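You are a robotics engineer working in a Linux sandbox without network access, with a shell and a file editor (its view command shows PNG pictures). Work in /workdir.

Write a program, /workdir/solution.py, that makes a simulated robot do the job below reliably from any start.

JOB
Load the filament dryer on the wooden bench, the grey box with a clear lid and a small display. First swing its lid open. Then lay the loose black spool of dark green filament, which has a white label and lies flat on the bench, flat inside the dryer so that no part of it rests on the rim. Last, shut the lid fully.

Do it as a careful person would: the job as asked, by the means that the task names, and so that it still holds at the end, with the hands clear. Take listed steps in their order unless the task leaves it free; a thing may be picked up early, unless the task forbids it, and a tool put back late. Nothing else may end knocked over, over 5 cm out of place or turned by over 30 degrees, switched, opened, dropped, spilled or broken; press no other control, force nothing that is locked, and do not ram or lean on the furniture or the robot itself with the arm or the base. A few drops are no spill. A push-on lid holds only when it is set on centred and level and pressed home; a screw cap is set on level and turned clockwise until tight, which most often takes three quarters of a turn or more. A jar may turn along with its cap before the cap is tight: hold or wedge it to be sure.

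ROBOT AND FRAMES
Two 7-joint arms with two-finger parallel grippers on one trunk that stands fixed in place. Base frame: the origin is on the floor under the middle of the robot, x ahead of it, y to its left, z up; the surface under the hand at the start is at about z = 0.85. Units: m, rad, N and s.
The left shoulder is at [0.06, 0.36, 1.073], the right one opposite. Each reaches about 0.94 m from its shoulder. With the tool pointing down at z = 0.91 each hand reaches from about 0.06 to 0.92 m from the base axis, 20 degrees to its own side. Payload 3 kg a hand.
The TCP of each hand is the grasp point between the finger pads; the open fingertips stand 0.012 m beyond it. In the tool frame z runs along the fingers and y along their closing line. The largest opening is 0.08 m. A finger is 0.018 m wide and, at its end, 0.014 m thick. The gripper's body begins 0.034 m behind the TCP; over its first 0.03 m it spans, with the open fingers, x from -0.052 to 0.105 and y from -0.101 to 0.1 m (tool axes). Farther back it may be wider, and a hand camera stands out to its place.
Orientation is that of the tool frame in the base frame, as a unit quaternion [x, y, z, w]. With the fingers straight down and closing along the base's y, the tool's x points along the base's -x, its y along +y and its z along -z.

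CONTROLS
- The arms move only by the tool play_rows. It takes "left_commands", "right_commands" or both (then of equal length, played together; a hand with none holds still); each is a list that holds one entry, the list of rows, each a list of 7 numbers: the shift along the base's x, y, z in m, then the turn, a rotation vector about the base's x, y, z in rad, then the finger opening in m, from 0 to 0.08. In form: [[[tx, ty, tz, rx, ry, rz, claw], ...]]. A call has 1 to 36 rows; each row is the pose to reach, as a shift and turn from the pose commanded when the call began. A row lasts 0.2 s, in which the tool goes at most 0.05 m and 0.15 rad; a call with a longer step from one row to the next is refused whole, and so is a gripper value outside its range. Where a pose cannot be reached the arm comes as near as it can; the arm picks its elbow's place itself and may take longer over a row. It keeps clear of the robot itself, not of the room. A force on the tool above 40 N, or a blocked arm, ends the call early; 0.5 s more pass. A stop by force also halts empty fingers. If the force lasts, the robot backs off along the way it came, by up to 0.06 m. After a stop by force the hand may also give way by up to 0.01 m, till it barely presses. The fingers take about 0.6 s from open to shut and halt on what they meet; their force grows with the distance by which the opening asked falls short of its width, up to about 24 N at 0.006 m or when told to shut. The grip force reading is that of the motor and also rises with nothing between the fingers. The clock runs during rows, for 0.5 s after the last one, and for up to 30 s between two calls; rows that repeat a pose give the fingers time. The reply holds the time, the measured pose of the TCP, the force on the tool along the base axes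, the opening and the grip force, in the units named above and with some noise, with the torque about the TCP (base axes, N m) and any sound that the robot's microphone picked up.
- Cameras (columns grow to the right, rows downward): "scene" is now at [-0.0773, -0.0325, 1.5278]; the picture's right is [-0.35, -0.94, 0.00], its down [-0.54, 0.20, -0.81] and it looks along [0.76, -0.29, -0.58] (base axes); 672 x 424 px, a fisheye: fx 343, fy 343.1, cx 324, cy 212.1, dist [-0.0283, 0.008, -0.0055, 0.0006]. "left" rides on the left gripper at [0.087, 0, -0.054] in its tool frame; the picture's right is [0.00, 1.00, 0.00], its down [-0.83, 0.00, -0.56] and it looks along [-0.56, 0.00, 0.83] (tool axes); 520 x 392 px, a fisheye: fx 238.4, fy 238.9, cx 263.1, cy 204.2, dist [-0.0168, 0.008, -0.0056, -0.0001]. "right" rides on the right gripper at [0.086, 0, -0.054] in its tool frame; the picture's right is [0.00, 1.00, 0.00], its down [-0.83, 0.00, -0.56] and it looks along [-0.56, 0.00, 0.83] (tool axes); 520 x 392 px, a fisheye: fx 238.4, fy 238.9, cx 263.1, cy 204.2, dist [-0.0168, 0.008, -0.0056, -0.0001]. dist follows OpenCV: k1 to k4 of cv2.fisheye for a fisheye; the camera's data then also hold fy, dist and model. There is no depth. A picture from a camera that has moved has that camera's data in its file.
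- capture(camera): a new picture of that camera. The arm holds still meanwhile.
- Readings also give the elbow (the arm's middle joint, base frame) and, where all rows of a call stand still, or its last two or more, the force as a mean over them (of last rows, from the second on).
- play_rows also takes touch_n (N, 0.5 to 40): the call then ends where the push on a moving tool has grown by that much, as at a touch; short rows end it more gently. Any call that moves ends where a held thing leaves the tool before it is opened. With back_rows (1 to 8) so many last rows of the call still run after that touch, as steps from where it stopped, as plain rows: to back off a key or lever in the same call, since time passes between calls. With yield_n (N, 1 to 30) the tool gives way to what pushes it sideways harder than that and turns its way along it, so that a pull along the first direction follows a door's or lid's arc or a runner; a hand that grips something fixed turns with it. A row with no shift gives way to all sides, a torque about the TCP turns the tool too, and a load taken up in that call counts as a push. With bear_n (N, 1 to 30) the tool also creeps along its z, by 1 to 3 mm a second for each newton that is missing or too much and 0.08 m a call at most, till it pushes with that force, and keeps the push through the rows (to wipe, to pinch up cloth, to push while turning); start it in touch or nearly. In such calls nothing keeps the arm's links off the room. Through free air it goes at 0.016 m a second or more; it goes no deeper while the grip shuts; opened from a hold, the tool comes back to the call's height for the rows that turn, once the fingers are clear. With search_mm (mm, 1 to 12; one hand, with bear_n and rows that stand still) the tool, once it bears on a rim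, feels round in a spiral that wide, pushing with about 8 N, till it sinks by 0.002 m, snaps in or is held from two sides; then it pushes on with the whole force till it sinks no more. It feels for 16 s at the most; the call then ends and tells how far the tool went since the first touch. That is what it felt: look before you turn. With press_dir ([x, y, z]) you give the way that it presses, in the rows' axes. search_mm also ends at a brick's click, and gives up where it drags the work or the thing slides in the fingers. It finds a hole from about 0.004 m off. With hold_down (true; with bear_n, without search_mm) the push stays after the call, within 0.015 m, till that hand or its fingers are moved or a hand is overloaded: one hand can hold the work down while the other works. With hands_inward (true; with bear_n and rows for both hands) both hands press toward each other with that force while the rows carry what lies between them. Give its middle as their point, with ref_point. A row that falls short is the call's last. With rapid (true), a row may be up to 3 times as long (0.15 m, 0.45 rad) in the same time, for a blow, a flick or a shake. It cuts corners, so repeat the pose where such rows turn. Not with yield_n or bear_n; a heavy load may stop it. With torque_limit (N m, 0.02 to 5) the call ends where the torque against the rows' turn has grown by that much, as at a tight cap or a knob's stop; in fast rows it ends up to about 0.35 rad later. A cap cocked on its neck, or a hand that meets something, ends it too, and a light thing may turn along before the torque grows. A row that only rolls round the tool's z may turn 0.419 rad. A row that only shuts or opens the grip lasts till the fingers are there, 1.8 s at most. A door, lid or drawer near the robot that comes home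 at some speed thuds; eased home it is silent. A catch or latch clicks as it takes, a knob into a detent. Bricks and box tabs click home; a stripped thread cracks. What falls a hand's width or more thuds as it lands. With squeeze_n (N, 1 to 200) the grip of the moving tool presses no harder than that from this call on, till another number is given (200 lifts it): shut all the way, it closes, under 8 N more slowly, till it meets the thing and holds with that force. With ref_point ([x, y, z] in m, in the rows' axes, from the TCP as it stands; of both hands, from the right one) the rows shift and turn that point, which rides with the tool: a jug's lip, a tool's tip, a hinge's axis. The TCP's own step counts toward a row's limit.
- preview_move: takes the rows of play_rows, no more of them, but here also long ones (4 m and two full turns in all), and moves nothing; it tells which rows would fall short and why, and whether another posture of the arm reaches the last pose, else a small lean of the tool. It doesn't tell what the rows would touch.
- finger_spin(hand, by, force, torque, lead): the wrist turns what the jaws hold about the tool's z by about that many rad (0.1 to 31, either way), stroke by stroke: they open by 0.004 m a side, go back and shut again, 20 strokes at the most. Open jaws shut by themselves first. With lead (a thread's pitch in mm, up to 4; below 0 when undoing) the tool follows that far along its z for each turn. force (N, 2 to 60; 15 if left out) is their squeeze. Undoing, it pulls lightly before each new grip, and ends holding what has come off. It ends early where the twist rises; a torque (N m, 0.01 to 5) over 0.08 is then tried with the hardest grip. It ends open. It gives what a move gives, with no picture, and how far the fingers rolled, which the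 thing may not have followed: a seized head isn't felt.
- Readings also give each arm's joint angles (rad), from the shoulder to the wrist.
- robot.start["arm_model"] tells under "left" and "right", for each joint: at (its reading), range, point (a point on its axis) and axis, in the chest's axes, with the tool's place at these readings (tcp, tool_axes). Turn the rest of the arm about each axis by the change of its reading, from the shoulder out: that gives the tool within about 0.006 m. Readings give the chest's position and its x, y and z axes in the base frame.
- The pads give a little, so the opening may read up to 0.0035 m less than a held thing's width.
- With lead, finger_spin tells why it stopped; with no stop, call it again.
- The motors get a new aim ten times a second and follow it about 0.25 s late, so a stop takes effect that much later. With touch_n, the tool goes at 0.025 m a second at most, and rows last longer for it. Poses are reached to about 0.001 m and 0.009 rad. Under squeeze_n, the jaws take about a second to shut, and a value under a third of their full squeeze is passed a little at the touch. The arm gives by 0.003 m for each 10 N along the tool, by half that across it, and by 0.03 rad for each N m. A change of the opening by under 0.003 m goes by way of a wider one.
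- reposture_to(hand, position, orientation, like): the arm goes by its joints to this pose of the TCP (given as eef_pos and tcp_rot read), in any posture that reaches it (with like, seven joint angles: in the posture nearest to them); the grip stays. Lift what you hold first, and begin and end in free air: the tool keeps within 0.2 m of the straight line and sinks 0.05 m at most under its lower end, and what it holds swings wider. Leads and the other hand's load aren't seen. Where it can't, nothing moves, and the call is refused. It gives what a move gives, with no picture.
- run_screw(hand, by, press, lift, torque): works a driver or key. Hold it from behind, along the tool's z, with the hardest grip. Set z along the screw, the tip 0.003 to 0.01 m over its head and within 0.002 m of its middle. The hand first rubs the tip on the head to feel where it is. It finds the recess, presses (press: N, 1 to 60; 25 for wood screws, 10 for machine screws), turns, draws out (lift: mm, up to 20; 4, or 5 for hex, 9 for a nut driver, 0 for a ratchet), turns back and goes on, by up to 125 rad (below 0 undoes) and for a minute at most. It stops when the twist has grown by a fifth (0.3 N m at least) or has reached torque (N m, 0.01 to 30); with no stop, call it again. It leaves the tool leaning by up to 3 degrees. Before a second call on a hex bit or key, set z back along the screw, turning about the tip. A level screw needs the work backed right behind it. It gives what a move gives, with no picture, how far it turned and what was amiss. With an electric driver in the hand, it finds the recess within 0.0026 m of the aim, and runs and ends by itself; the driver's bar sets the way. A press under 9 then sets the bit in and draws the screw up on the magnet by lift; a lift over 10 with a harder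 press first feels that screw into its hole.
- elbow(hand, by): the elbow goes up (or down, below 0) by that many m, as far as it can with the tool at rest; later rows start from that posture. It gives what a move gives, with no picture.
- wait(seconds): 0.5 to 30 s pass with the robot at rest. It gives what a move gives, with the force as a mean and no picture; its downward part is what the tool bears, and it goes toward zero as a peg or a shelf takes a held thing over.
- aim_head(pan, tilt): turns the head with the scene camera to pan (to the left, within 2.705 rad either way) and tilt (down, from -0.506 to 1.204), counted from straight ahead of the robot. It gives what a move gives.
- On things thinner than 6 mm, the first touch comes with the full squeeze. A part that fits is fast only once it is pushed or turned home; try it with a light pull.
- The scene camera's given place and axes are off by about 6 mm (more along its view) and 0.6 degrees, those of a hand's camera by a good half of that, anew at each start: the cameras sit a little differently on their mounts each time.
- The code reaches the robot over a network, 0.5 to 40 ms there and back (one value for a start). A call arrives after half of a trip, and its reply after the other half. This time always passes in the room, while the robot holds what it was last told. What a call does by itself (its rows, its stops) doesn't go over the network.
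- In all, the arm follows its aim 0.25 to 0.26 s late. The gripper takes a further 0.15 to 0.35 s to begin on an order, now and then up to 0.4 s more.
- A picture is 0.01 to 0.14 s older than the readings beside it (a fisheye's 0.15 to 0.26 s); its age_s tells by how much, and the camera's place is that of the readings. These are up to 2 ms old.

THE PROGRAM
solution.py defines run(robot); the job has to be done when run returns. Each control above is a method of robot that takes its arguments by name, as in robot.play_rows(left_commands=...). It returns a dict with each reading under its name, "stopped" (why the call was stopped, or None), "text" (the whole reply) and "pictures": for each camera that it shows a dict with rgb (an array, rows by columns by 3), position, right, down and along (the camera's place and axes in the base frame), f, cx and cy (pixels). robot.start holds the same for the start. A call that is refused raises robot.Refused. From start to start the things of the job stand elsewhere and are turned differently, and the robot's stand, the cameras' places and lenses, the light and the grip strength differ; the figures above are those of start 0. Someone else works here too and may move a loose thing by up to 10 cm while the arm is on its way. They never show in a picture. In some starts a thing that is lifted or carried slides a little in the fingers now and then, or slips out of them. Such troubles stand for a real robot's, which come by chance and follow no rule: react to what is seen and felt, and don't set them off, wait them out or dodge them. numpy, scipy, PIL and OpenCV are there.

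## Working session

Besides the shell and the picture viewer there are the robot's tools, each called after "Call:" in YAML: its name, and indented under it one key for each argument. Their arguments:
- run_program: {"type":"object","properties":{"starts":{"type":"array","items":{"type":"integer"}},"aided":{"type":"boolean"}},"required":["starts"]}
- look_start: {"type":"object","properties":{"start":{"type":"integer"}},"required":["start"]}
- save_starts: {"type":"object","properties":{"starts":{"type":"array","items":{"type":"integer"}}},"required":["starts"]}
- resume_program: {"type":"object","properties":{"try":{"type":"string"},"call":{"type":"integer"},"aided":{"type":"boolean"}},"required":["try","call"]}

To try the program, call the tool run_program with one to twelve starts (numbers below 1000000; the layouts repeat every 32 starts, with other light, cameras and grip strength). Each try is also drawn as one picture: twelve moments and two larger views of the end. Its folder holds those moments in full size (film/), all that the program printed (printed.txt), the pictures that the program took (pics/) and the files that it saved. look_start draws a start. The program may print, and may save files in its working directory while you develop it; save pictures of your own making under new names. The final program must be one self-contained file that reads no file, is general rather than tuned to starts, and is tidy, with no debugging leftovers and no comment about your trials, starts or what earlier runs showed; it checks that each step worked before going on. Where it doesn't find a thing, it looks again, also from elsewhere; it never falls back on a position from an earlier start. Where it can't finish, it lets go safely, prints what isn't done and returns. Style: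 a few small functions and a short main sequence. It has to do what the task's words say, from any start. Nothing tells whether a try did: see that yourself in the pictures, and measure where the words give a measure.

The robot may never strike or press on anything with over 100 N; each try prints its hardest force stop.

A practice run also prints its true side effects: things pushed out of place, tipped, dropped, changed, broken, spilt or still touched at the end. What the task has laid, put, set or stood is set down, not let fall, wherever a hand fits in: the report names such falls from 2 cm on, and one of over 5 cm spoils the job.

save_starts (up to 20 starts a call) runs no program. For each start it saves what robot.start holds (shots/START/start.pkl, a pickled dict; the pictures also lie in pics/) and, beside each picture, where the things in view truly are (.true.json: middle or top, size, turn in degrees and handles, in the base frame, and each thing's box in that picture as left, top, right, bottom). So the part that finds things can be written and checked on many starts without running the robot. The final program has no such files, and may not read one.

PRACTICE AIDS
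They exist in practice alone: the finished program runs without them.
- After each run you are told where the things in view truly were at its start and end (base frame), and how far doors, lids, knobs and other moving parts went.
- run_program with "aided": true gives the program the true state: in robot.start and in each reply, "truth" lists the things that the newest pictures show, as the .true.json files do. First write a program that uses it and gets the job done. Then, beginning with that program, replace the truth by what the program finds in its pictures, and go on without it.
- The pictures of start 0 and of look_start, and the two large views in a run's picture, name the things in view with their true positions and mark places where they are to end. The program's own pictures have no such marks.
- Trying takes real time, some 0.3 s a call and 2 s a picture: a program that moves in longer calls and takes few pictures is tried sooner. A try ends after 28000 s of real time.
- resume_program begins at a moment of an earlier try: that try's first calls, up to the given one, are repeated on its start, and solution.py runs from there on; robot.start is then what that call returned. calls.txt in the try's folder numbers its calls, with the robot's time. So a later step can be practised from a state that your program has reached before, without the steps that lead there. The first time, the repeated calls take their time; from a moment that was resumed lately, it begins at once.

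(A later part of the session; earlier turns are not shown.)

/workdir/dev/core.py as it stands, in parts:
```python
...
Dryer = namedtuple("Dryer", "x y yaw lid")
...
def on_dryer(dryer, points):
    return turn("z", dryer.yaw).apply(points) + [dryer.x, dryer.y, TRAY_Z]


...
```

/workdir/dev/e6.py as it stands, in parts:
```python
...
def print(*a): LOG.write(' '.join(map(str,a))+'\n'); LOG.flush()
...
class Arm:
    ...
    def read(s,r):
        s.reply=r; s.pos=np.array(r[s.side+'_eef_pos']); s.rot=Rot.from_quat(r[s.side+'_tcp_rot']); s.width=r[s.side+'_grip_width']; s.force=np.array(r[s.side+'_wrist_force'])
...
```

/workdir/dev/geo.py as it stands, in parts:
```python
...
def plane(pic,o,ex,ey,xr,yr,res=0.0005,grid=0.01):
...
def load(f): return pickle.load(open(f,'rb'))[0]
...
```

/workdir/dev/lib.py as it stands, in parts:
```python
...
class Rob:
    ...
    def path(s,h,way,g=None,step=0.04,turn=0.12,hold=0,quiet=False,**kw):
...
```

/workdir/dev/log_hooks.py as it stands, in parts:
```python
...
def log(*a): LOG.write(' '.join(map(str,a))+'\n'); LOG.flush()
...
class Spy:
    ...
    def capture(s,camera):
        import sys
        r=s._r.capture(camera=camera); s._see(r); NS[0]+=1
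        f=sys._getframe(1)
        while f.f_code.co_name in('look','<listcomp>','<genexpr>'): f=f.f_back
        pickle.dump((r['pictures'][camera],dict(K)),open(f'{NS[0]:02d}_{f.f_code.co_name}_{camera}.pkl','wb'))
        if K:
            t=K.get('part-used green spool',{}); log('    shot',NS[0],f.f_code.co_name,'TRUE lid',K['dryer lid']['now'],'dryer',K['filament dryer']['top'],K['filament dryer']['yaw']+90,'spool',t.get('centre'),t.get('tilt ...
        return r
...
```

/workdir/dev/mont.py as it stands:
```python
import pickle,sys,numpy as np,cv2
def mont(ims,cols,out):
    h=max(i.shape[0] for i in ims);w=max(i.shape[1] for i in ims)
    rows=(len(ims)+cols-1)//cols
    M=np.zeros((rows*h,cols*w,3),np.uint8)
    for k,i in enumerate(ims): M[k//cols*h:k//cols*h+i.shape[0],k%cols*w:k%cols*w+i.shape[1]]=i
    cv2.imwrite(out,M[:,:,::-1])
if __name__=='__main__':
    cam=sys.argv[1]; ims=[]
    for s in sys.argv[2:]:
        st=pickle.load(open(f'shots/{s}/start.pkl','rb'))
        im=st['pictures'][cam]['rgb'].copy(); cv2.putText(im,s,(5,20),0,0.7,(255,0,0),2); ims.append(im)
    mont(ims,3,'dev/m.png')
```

View /workdir/dev/m1.png

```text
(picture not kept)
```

View /workdir/dev/m.png

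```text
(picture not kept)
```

```bash
cd /workdir; cat > dev/v1.py <<'E'
import sys,glob,pickle; sys.path.insert(0,'dev')
from geo import *; from mont import mont
def truth(K):
    d=K['filament dryer']; return np.array([d['top'][0],d['top'][1],0.]),K['dryer lid']['now']
ims=[]
a=np.array([-.179,0,.859]); b=np.array([-.136,0,.905]); e=(b-a)/np.linalg.norm(b-a)
for f in ['runs/014_start32/06_survey_left.pkl','runs/014_start46/02_survey_left.pkl','runs/014_start57/07_survey_left.pkl']:
    pic,K=pickle.load(open(f,'rb')); o,l=truth(K)
    ims.append(plane(pic,o+a,[0,-1,0],-e,(-.15,.15),(-.09,.03),res=0.0004))
mont(ims,1,'dev/m1.png')
ims=[]
for f in ['runs/014_start32/06_survey_left.pkl','runs/014_start57/07_survey_left.pkl']:
    pic,K=pickle.load(open(f,'rb')); o,l=truth(K)
    ims.append(plane(pic,o+[0,0,.913],[0,-1,0],[-1,0,0],(-.15,.15),(-.16,.2),res=0.0004))
mont(ims,2,'dev/m.png')
E
python dev/v1.py
```

```text
(no output)
```

View /workdir/dev/m1.png

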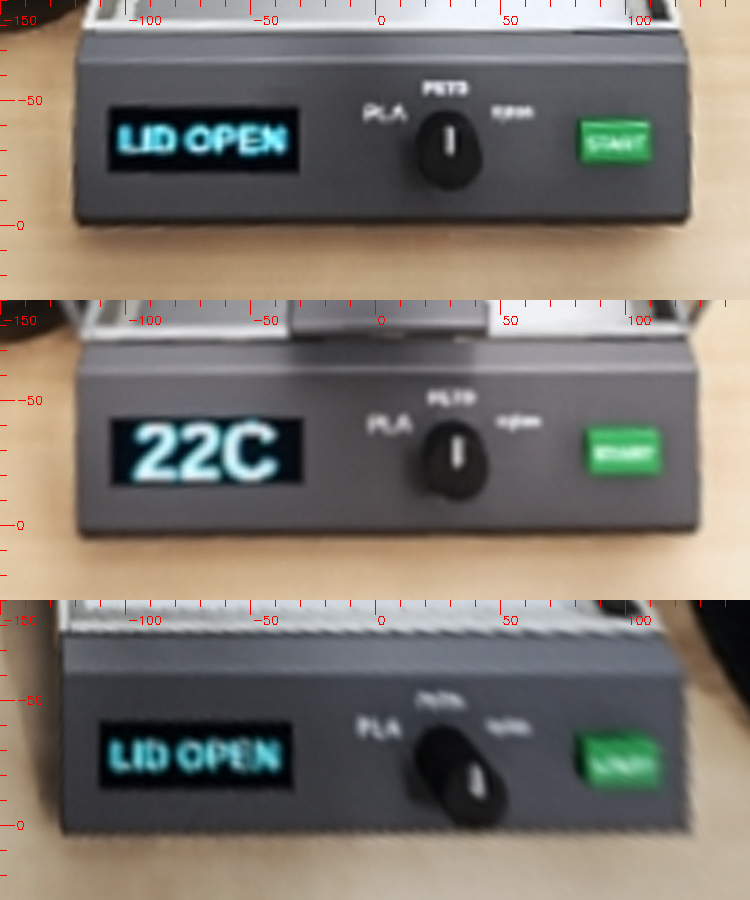

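View /workdir/dev/m.png

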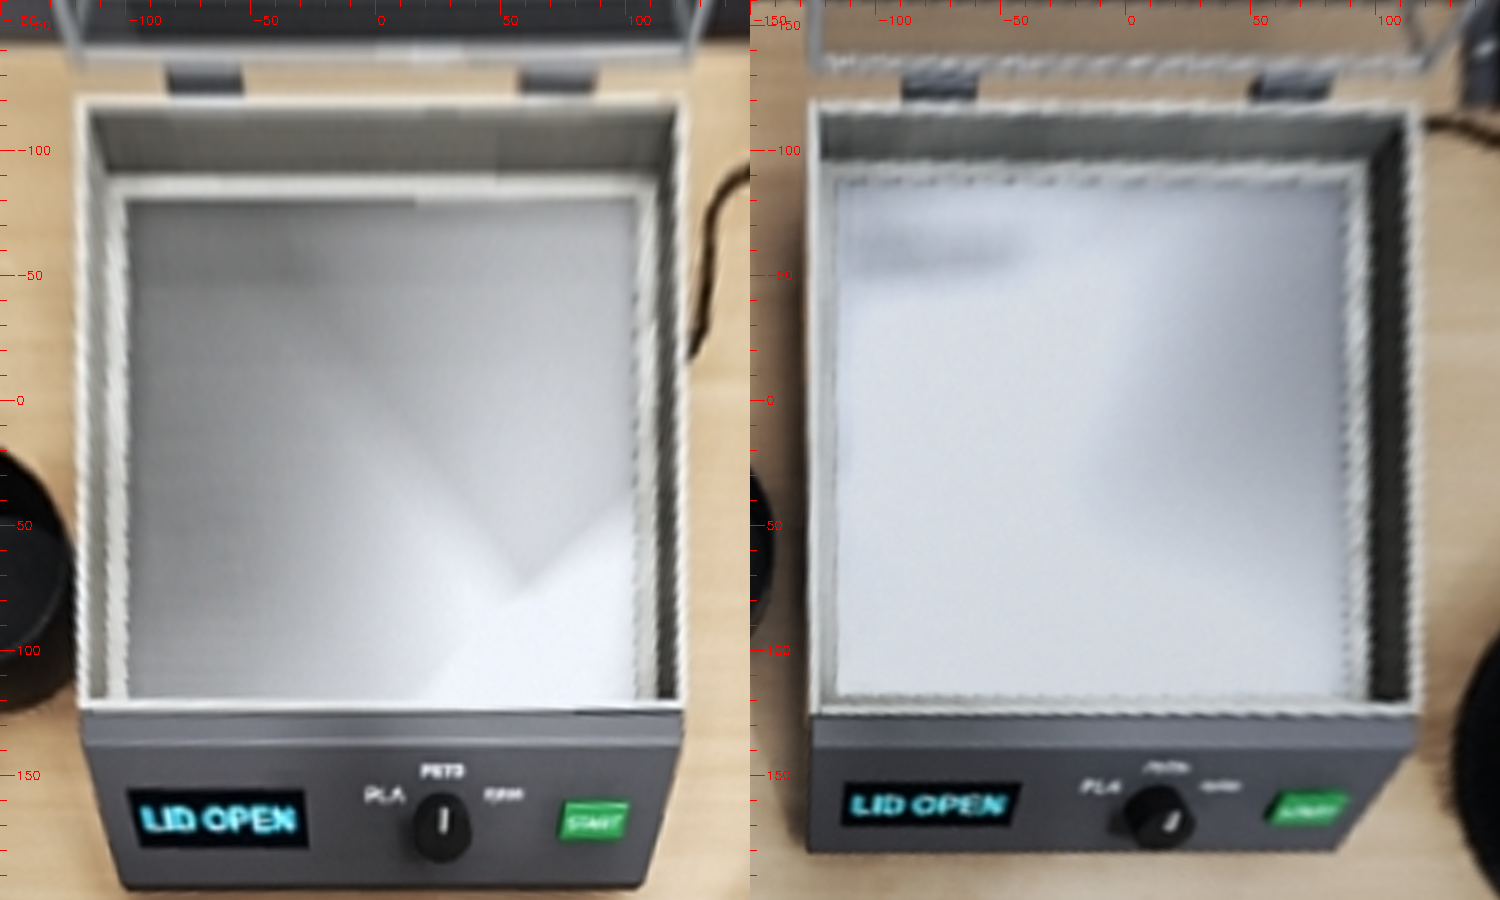

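```bash
cd /workdir; cat > dev/vision.py <<'E'
# ---------------------------------------------------------------- pictures

def camera_axes(picture):
    return np.array([picture["right"], picture["down"], picture["along"]])


def lens_stretch(picture, angle):
    return np.polyval([*picture["dist"][::-1], 1], angle ** 2)


def project(picture, points):
    local = (points - picture["position"]) @ camera_axes(picture).T
    radius = np.hypot(local[..., 0], local[..., 1]) + 1e-9
    angle = np.minimum(np.arctan2(radius, local[..., 2]), 1.5)
    scale = (angle * lens_stretch(picture, angle) / radius)[..., None]
    return local[..., :2] * scale * [picture["f"], picture["fy"]] + [picture["cx"], picture["cy"]]


def remounted(picture, error):
    """The picture with its camera shifted and turned by error, in the camera's own axes."""
    axes = camera_axes(picture)
    right, down, along = Rotation.from_rotvec(error[3:], degrees=True).apply(np.eye(3)) @ axes
    return dict(picture, position=picture["position"] + error[:3] @ axes,
                right=right, down=down, along=along)


def colours(picture, pixels):
    """Red, green and blue at these pixels; black outside the picture."""
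    where = [pixels[..., 1], pixels[..., 0]]
    return np.stack([map_coordinates(picture["rgb"][..., channel], where, np.float32, order=1)
                     for channel in range(3)], axis=-1)


def strokes(corners, closed=True, length=0.03):
    """Cuts a chain of corners into short strokes of five points each."""
    corners, pieces = np.array(corners, float), []
    for start, end in zip(corners, [*corners[1:], corners[0]][:None if closed else -1]):
        count = int(np.ceil(np.linalg.norm(end - start) / length))
        pieces.append(np.linspace(start, end, 5 * count + 2)[1:-1].reshape(count, 5, 3))
    return np.concatenate(pieces)


def contrast(picture, points, bright, offsets):
    """How clearly each stroke shows, when moved across itself by each offset in pixels."""
    pixels = project(picture, points)
    across = np.gradient(pixels, axis=-2)[..., ::-1] * [-1, 1]
    across /= np.linalg.norm(across, axis=-1, keepdims=True) + 1e-9
    shifts = np.add.outer([-1.5, 0, 1.5, -2.5, 2.5], offsets)
    spots = pixels[..., None, None, :] + shifts[..., None] * across[..., None, None, :]
    shades = np.log(colours(picture, spots) + 25)
    before, on, after, far_before, far_after = np.moveaxis(shades, -3, 0)
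    edge = np.linalg.norm((after - before).mean(axis=-3), axis=-1) / np.sqrt(3)
    line = np.minimum(on - far_before, on - far_after)[..., 2].mean(axis=-2)
    return np.where(bright[:, None], 2 * np.maximum(line, 0), edge), pixels, across


def fit(pictures, model, bright, guess, spread, reaches=(10, 6, 4, 3), mount=1.0):
    """Moves the model's strokes onto the edges and bright lines of one camera's pictures."""
    count = len(guess)
    prior = np.r_[guess, np.zeros(6)]
    spread = np.r_[spread, [0.002 * mount] * 3, [0.2 * mount] * 3]

    def misses(values):
        points = model(values[:count])
        return np.concatenate([
            ((project(remounted(picture, values[count:]), points) - pixels) * across).sum(-1).mean(-1)
            - offset for picture, (pixels, across, offset, _) in zip(pictures, marks)])

    values = prior
    for reach in reaches:
        offsets, marks = np.arange(-reach, reach + 0.1, 0.25), []
        for picture in pictures:
            shown, pixels, across = contrast(remounted(picture, values[count:]),
                                             model(values[:count]), bright, offsets)
            best = np.argmax(shown * (1 - 0.5 * (offsets / reach) ** 2), axis=1)
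            marks.append((pixels, across, offsets[best], shown[np.arange(len(best)), best]))
        weight = np.minimum(np.concatenate([mark[3] for mark in marks]) / 0.3, 1)
        for _ in range(3):
            trust = weight / np.sqrt(1 + (misses(values) / (reach / 4)) ** 2)
            values = least_squares(lambda v: np.r_[trust * misses(v), (v - prior) / spread],
                                   values, x_scale=spread).x
    fit.last = misses(values), weight, values[count:]
    return values[:count], np.mean(weight * (np.abs(misses(values)) < 1))

E
cat > dev/vlib.py <<'E'
import sys,glob,pickle,re,os; sys.path.insert(0,'dev')
from mont import mont
from scipy.ndimage import map_coordinates
src=open('dev/core.py').read().replace('#VISION',open('dev/vision.py').read())
exec(src)
def ld(f):
    p,K=pickle.load(open(f,'rb'))
    return p,K
def tdry(K):
    d=K['filament dryer']; return Dryer(d['top'][0],d['top'][1],d['yaw']+90,K['dryer lid']['now'])
def tspool(K): return np.array(K['part-used green spool']['centre'])+[0,0,0.033]
def pairs(pat='runs/01[34]_*'):
    for d in sorted(glob.glob(pat)):
        fs=sorted(glob.glob(d+'/*survey_left.pkl'))
        for a,b in zip(fs[::2],fs[1::2]):
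            (p,K),(q,K2)=ld(a),ld(b); yield a,[p,q],K2
def draw(pic,pts,sc=2,im=None,col=(255,0,0)):
    if im is None: im=cv2.resize(pic['rgb'],None,fx=sc,fy=sc,interpolation=cv2.INTER_CUBIC)
    for s in pts:
        uv=(project(pic,s)+0.5)*sc-0.5
        cv2.polylines(im,[np.round(uv*16).astype(np.int32)],False,col,1,cv2.LINE_AA,4)
    return im
E
cat > dev/v2.py <<'E'
exec(open('dev/vlib.py').read())
import time
a=np.array([-.179,0,-.031]); b=np.array([-.136,0,.015]); e=(b-a)/np.linalg.norm(b-a); n=np.array([-e[2],0,e[0]])
def P(y,s,h=0): return a+e*s+n*h+[0,y,0]
disp=strokes([P(.032,.020),P(.108,.020),P(.108,.046),P(.032,.046)])
key=strokes([P(-.104,.025,.005),P(-.076,.025,.005),P(-.076,.041,.005),P(-.104,.041,.005)])
out=strokes([P(-.123,.063),P(-.123,0),P(.123,0),P(.123,.063)],False)
rim=strokes([[-.12,-.12,.023],[-.12,.12,.023],[.12,.12,.023],[.12,-.12,.023]])
M=np.concatenate([disp,key,out,rim]); B=np.arange(len(M))>=len(M)-len(rim)
model=lambda v: on_dryer(Dryer(*v,0),M.reshape(-1,3)).reshape(M.shape)
rng=np.random.default_rng(0)
for mount in (1e-3,1):
  E=[];R=[]
  for f,ps,K in pairs():
    t=tdry(K); t0=time.time()
    v,s=fit(ps,model,B,np.array(t[:3])+rng.normal(size=3)*[.002,.002,.5],[.02,.02,5],mount=mount)
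    er=(v-t[:3])*[1000,1000,1]; E.append(er); R.append((t.lid,fit.last[0],fit.last[1]))
    if mount==1: print(f[5:20],round(t.lid),np.round(er,1),round(s,2),np.round(fit.last[2]*[1e3,1e3,1e3,1,1,1],1),round(time.time()-t0,1))
  print(mount,np.mean(E,0).round(2),np.std(E,0).round(2),np.abs(E).max(0).round(1))
np.set_printoptions(linewidth=200,suppress=True)
for lo,hi in((-1,5),(50,120)):
    r=np.median([x[1] for x in R if lo<x[0]<hi],0).reshape(2,-1); w=np.median([x[2] for x in R if lo<x[0]<hi],0).reshape(2,-1)
    i=0
    for nm,S in(('disp',disp),('key',key),('out',out),('rim',rim)):
        for k in(0,1): print(lo,nm,k,r[k,i:i+len(S)].round(1),'w',w[k,i:i+len(S)].mean().round(1))
        i+=len(S)
E
python dev/v2.py
```

```text
0.001 [ 0.66 -1.36 -0.12] [2.93 2.37 0.23] [4.9 5.7 0.7]
013_start38/02_ 0 [ 0.3 -2.9 -0.2] 0.66 [-2.3 -0.7 -4.4  0.2 -0.2  0. ] 0.1
013_start38/04_ 72 [ 0.7 -1.9 -0.1] 0.71 [-1.8 -0.5 -5.8  0.1 -0.1  0. ] 0.1
013_start38/06_ 105 [ 0.2 -2.2 -0.1] 0.7 [-2.1 -0.2 -6.4  0.1 -0.1  0. ] 0.1
013_start38/12_ 105 [ 0.5 -2.3 -0. ] 0.62 [-2.1 -0.7 -5.4  0.1 -0.2 -0. ] 0.1
013_start38/14_ 73 [ 0.4 -2.6 -0.1] 0.65 [-2.2 -0.5 -5.1  0.2 -0.2 -0. ] 0.1
013_start38/16_ 0 [ 0.7 -2.7  0.1] 0.61 [-2.2 -0.8 -4.   0.2 -0.2 -0. ] 0.1
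014_start32/02_ 0 [ 0.6 -2.1 -0.3] 0.81 [ 0.4  0.2  1.7  0.   0.  -0. ] 0.1
014_start32/04_ 72 [ 1.3 -0.5 -0.2] 0.85 [1.  0.8 1.4 0.  0.1 0. ] 0.1
014_start32/06_ 105 [ 1.  -0.8  0. ] 0.88 [ 1.2  0.8  1.4 -0.   0.1  0. ] 0.1
014_start32/11_ 105 [ 0.9 -1.2  0.1] 0.7 [ 0.9  0.7  1.3 -0.   0.1  0. ] 0.1
014_start32/13_ 72 [ 1.2 -0.7  0. ] 0.71 [ 1.1  0.7  1.5 -0.   0.1  0. ] 0.1
014_start32/15_ 0 [ 0.6 -2.5 -0. ] 0.69 [ 0.4  0.   1.8 -0.  -0.  -0. ] 0.1
014_start37/02_ 0 [ 0.9 -0.3 -0.2] 0.65 [-1.9 -0.8 -2.   0.1 -0.2 -0. ] 0.1
014_start37/04_ 72 [ 0.8  0.3 -0.2] 0.65 [-1.8 -0.8 -3.1  0.1 -0.1 -0. ] 0.1
014_start37/06_ 105 [ 0.4  0.6 -0.2] 0.64 [-1.9 -0.8 -3.9  0.  -0.1  0. ] 0.1
014_start37/11_ 105 [ 0.7  0.6 -0. ] 0.6 [-2.  -0.7 -2.5  0.1 -0.1 -0. ] 0.1
014_start37/13_ 73 [ 0.9  0.8 -0.1] 0.58 [-1.9 -0.9 -2.3  0.1 -0.1 -0. ] 0.1
014_start37/15_ 0 [ 1.3  0.2 -0.1] 0.63 [-1.9 -1.  -1.6  0.1 -0.2 -0.1] 0.1
014_start39/02_ 0 [ 1.1 -1.9 -0.4] 0.74 [ 0.2 -2.1 -0.4  0.2  0.  -0. ] 0.1
014_start39/04_ 72 [ 1.  -0.5 -0.2] 0.76 [ 0.8 -2.2 -1.2  0.1  0.1  0. ] 0.1
014_start39/06_ 105 [ 1.1 -0.6 -0.2] 0.76 [ 0.7 -2.  -1.4  0.1  0.1  0. ] 0.1
014_start39/11_ 105 [ 1.1 -0.5 -0.2] 0.68 [ 0.7 -1.9 -0.6  0.2  0.   0. ] 0.1
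014_start39/13_ 72 [ 1.4 -0.4 -0.1] 0.64 [ 0.8 -1.8 -0.1  0.2  0.   0. ] 0.1
014_start39/15_ 0 [ 0.7 -2.2 -0.3] 0.66 [-0.  -2.4 -0.4  0.2 -0.  -0. ] 0.1
014_start46/02_ 0 [ 0.1 -1.8  0.2] 0.75 [ 2.   1.5  4.5 -0.1  0.1  0. ] 0.1
014_start46/04_ 72 [-0.1 -0.6  0.2] 0.75 [ 2.6  1.9  3.5 -0.1  0.2  0. ] 0.1
014_start46/06_ 105 [-0.4 -0.4  0.2] 0.72 [ 2.7  1.9  3.  -0.1  0.2  0. ] 0.1
014_start46/11_ 105 [ 0.1 -0.   0.3] 0.67 [ 2.7  2.1  3.8 -0.1  0.2  0.1] 0.1
014_start46/13_ 72 [-0.2 -0.2  0.3] 0.66 [ 2.5  2.   3.7 -0.1  0.2  0.1] 0.1
014_start46/15_ 0 [-0.1 -1.2  0.2] 0.64 [ 1.9  1.5  4.4 -0.1  0.1  0. ] 0.1
014_start47/02_ 0 [ 1.  -0.9 -0.3] 0.79 [ 0.1 -0.5 -0.1  0.1  0.  -0. ] 0.1
014_start47/04_ 72 [ 1.3  0.9 -0.1] 0.85 [ 0.8  0.3 -0.   0.1  0.1  0.1] 0.1
014_start47/06_ 105 [ 1.1  0.8 -0.2] 0.84 [ 0.7  0.1 -0.5  0.   0.1  0.1] 0.1
014_start47/11_ 105 [ 1.3  0.6 -0.1] 0.75 [0.8 0.2 0.1 0.  0.1 0. ] 0.1
014_start47/13_ 72 [ 1.2  0.6 -0.1] 0.77 [0.7 0.3 0.1 0.1 0.1 0. ] 0.1
014_start47/15_ 70 [ 1.3  0.7 -0.1] 0.73 [0.6 0.1 0.1 0.1 0.1 0. ] 0.1
014_start47/17_ 0 [ 0.7 -0.9 -0.3] 0.7 [-0.  -0.4  0.3  0.1 -0.   0. ] 0.1
014_start49/02_ 0 [ 0.1 -0.5 -0.2] 0.78 [ 0.6  2.3 -7.8 -0.1  0.  -0. ] 0.1
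014_start49/04_ 72 [ 0.2  0.6 -0. ] 0.8 [ 1.   2.6 -8.5 -0.1  0.1  0. ] 0.1
014_start49/06_ 105 [ 0.5  0.6 -0. ] 0.85 [ 0.8  2.7 -8.8 -0.2  0.1  0.1] 0.1
014_start49/12_ 105 [0.8 0.8 0.1] 0.72 [ 1.   2.4 -6.9 -0.1  0.   0. ] 0.1
014_start49/14_ 72 [1.  0.8 0.1] 0.72 [ 1.   2.4 -6.7 -0.1  0.1  0. ] 0.1
014_start49/16_ 0 [ 0.8 -0.4 -0.1] 0.66 [ 0.8  2.3 -6.6 -0.  -0.  -0. ] 0.1
014_start50/02_ 0 [ 0.6 -1.8  0. ] 0.77 [ 2.9 -0.5 -3.7  0.   0.2  0. ] 0.1
014_start50/04_ 72 [ 1.2 -0.6  0.1] 0.8 [ 3.7 -0.2 -4.2 -0.1  0.3  0.1] 0.1
014_start50/06_ 105 [ 0.9 -0.4  0.2] 0.79 [ 3.5 -0.2 -4.8 -0.1  0.3  0.1] 0.1
014_start50/14_ 105 [ 1.3 -0.4  0.3] 0.68 [ 3.4 -0.2 -3.   0.   0.2  0. ] 0.1
014_start50/16_ 72 [ 1.3 -0.4  0.3] 0.7 [ 3.2 -0.  -3.1  0.   0.2  0.1] 0.1
014_start50/18_ 0 [ 0.8 -2.2  0. ] 0.68 [ 2.7 -0.7 -3.4  0.1  0.1 -0. ] 0.1
014_start57/02_ 0 [-2.5 -1.6 -0.1] 0.79 [-0.3  0.9  3.6 -0.1 -0.  -0. ] 0.1
014_start57/04_ 72 [-2.  -0.4 -0. ] 0.83 [ 0.5  1.5  2.9 -0.2  0.  -0. ] 0.1
014_start57/06_ 105 [-2.4 -0.4 -0. ] 0.84 [ 0.4  1.2  2.7 -0.2  0.  -0. ] 0.1
014_start57/11_ 105 [-2.  -0.1 -0.1] 0.71 [ 0.5  1.6  3.3 -0.1  0.1  0. ] 0.1
014_start57/13_ 72 [-2.3 -0.3 -0. ] 0.7 [ 0.2  1.5  3.3 -0.1  0.   0. ] 0.1
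014_start57/15_ 0 [-2.5 -1.5 -0.1] 0.69 [-0.4  0.9  3.7 -0.1 -0.  -0. ] 0.1
1 [ 0.42 -0.68 -0.05] [1.04 1.06 0.17] [2.5 2.9 0.4]
-1 disp 0 [-0.3 -2.1 -2.   0.5 -1.  -1.  -0.3 -1. ] w 1.0
-1 disp 1 [-0.7 -0.3 -0.2  0.3 -2.  -1.8 -1.2 -0.3] w 1.0
-1 key 0 [-1.5 -1.5 -1.5  0. ] w 1.0
-1 key 1 [-0.8 -1.5 -0.9  0.7] w 1.0
-1 out 0 [-0.4 -0.2 -0.3 -0.2  0.   0.   0.   0.2  0.2  0.2  0.2  0.2  0.   0.   0. ] w 1.0
-1 out 1 [-0.2  0.   0.2 -0.3 -0.2 -0.6 -0.6 -0.3 -0.2 -0.2 -0.2 -0.1  1.1  0.5  0.1] w 1.0
-1 rim 0 [-0.2 -1.  -1.3 -2.2 -2.4 -0.2 -0.1  0.2  0.  -0.   0.   0.   0.   0.   0.   0.3  0.9  1.3  0.4  0.3  0.9  0.4  0.2  1.1  0.5  0.3  0.1 -0.   0.3  0.3  0.4  0.3] w 0.8
-1 rim 1 [ 0.3  0.3  2.9 -0.4  0.3  0.3  0.3  0.4 -0.1 -1.  -0.7 -0.7 -0.5 -0.2 -0.5 -0.1 -0.  -0.5  1.6  1.7  0.4  0.2  1.5  0.2 -0.7  1.5 -0.3 -0.2  3.  -0.1 -0.2 -0.2] w 0.7
50 disp 0 [-1.1 -1.1 -1.1  1.   0.7  0.8  0.8 -1. ] w 1.0
50 disp 1 [ 0.2  0.   0.  -0.5 -0.2 -0.2 -0.2  0.6] w 1.0
50 key 0 [-1.5 -1.7 -1.4 -0. ] w 1.0
50 key 1 [-0.  -1.8 -1.   1.3] w 0.9
50 out 0 [-0.3 -0.2 -0.2 -0.1  0.  -0.  -0.  -0.   0.   0.   0.1  0.1  0.3  0.2  0.2] w 1.0
50 out 1 [ 0.3  0.5  0.8 -0.5 -0.3 -0.8 -0.8 -0.5 -0.5 -0.4 -0.4 -0.4  0.1  0.3  0.4] w 1.0
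50 rim 0 [ 0.5 -1.   0.2  0.3  0.3  0.5  0.5  0.5 -0.5 -0.5 -0.2  0.  -0.  -0.   0.   0.2  0.5 -0.  -0.1  0.4  0.4  0.3 -0.2  0.7  0.3  0.3  0.2 -0.2  0.1  0.   0.   0.1] w 0.8
50 rim 1 [ 0.2 -0.1  0.1  0.2  0.2  0.2  0.2  0.2  0.1 -0.   0.1  0.1  0.1  0.2  0.2  0.5 -0.3 -0.8  2.9  1.2  0.1 -0.  -0.2  0.5 -0.4  0.1  0.1  0.1  0.2  0.  -0.1 -0.1] w 0.6
```

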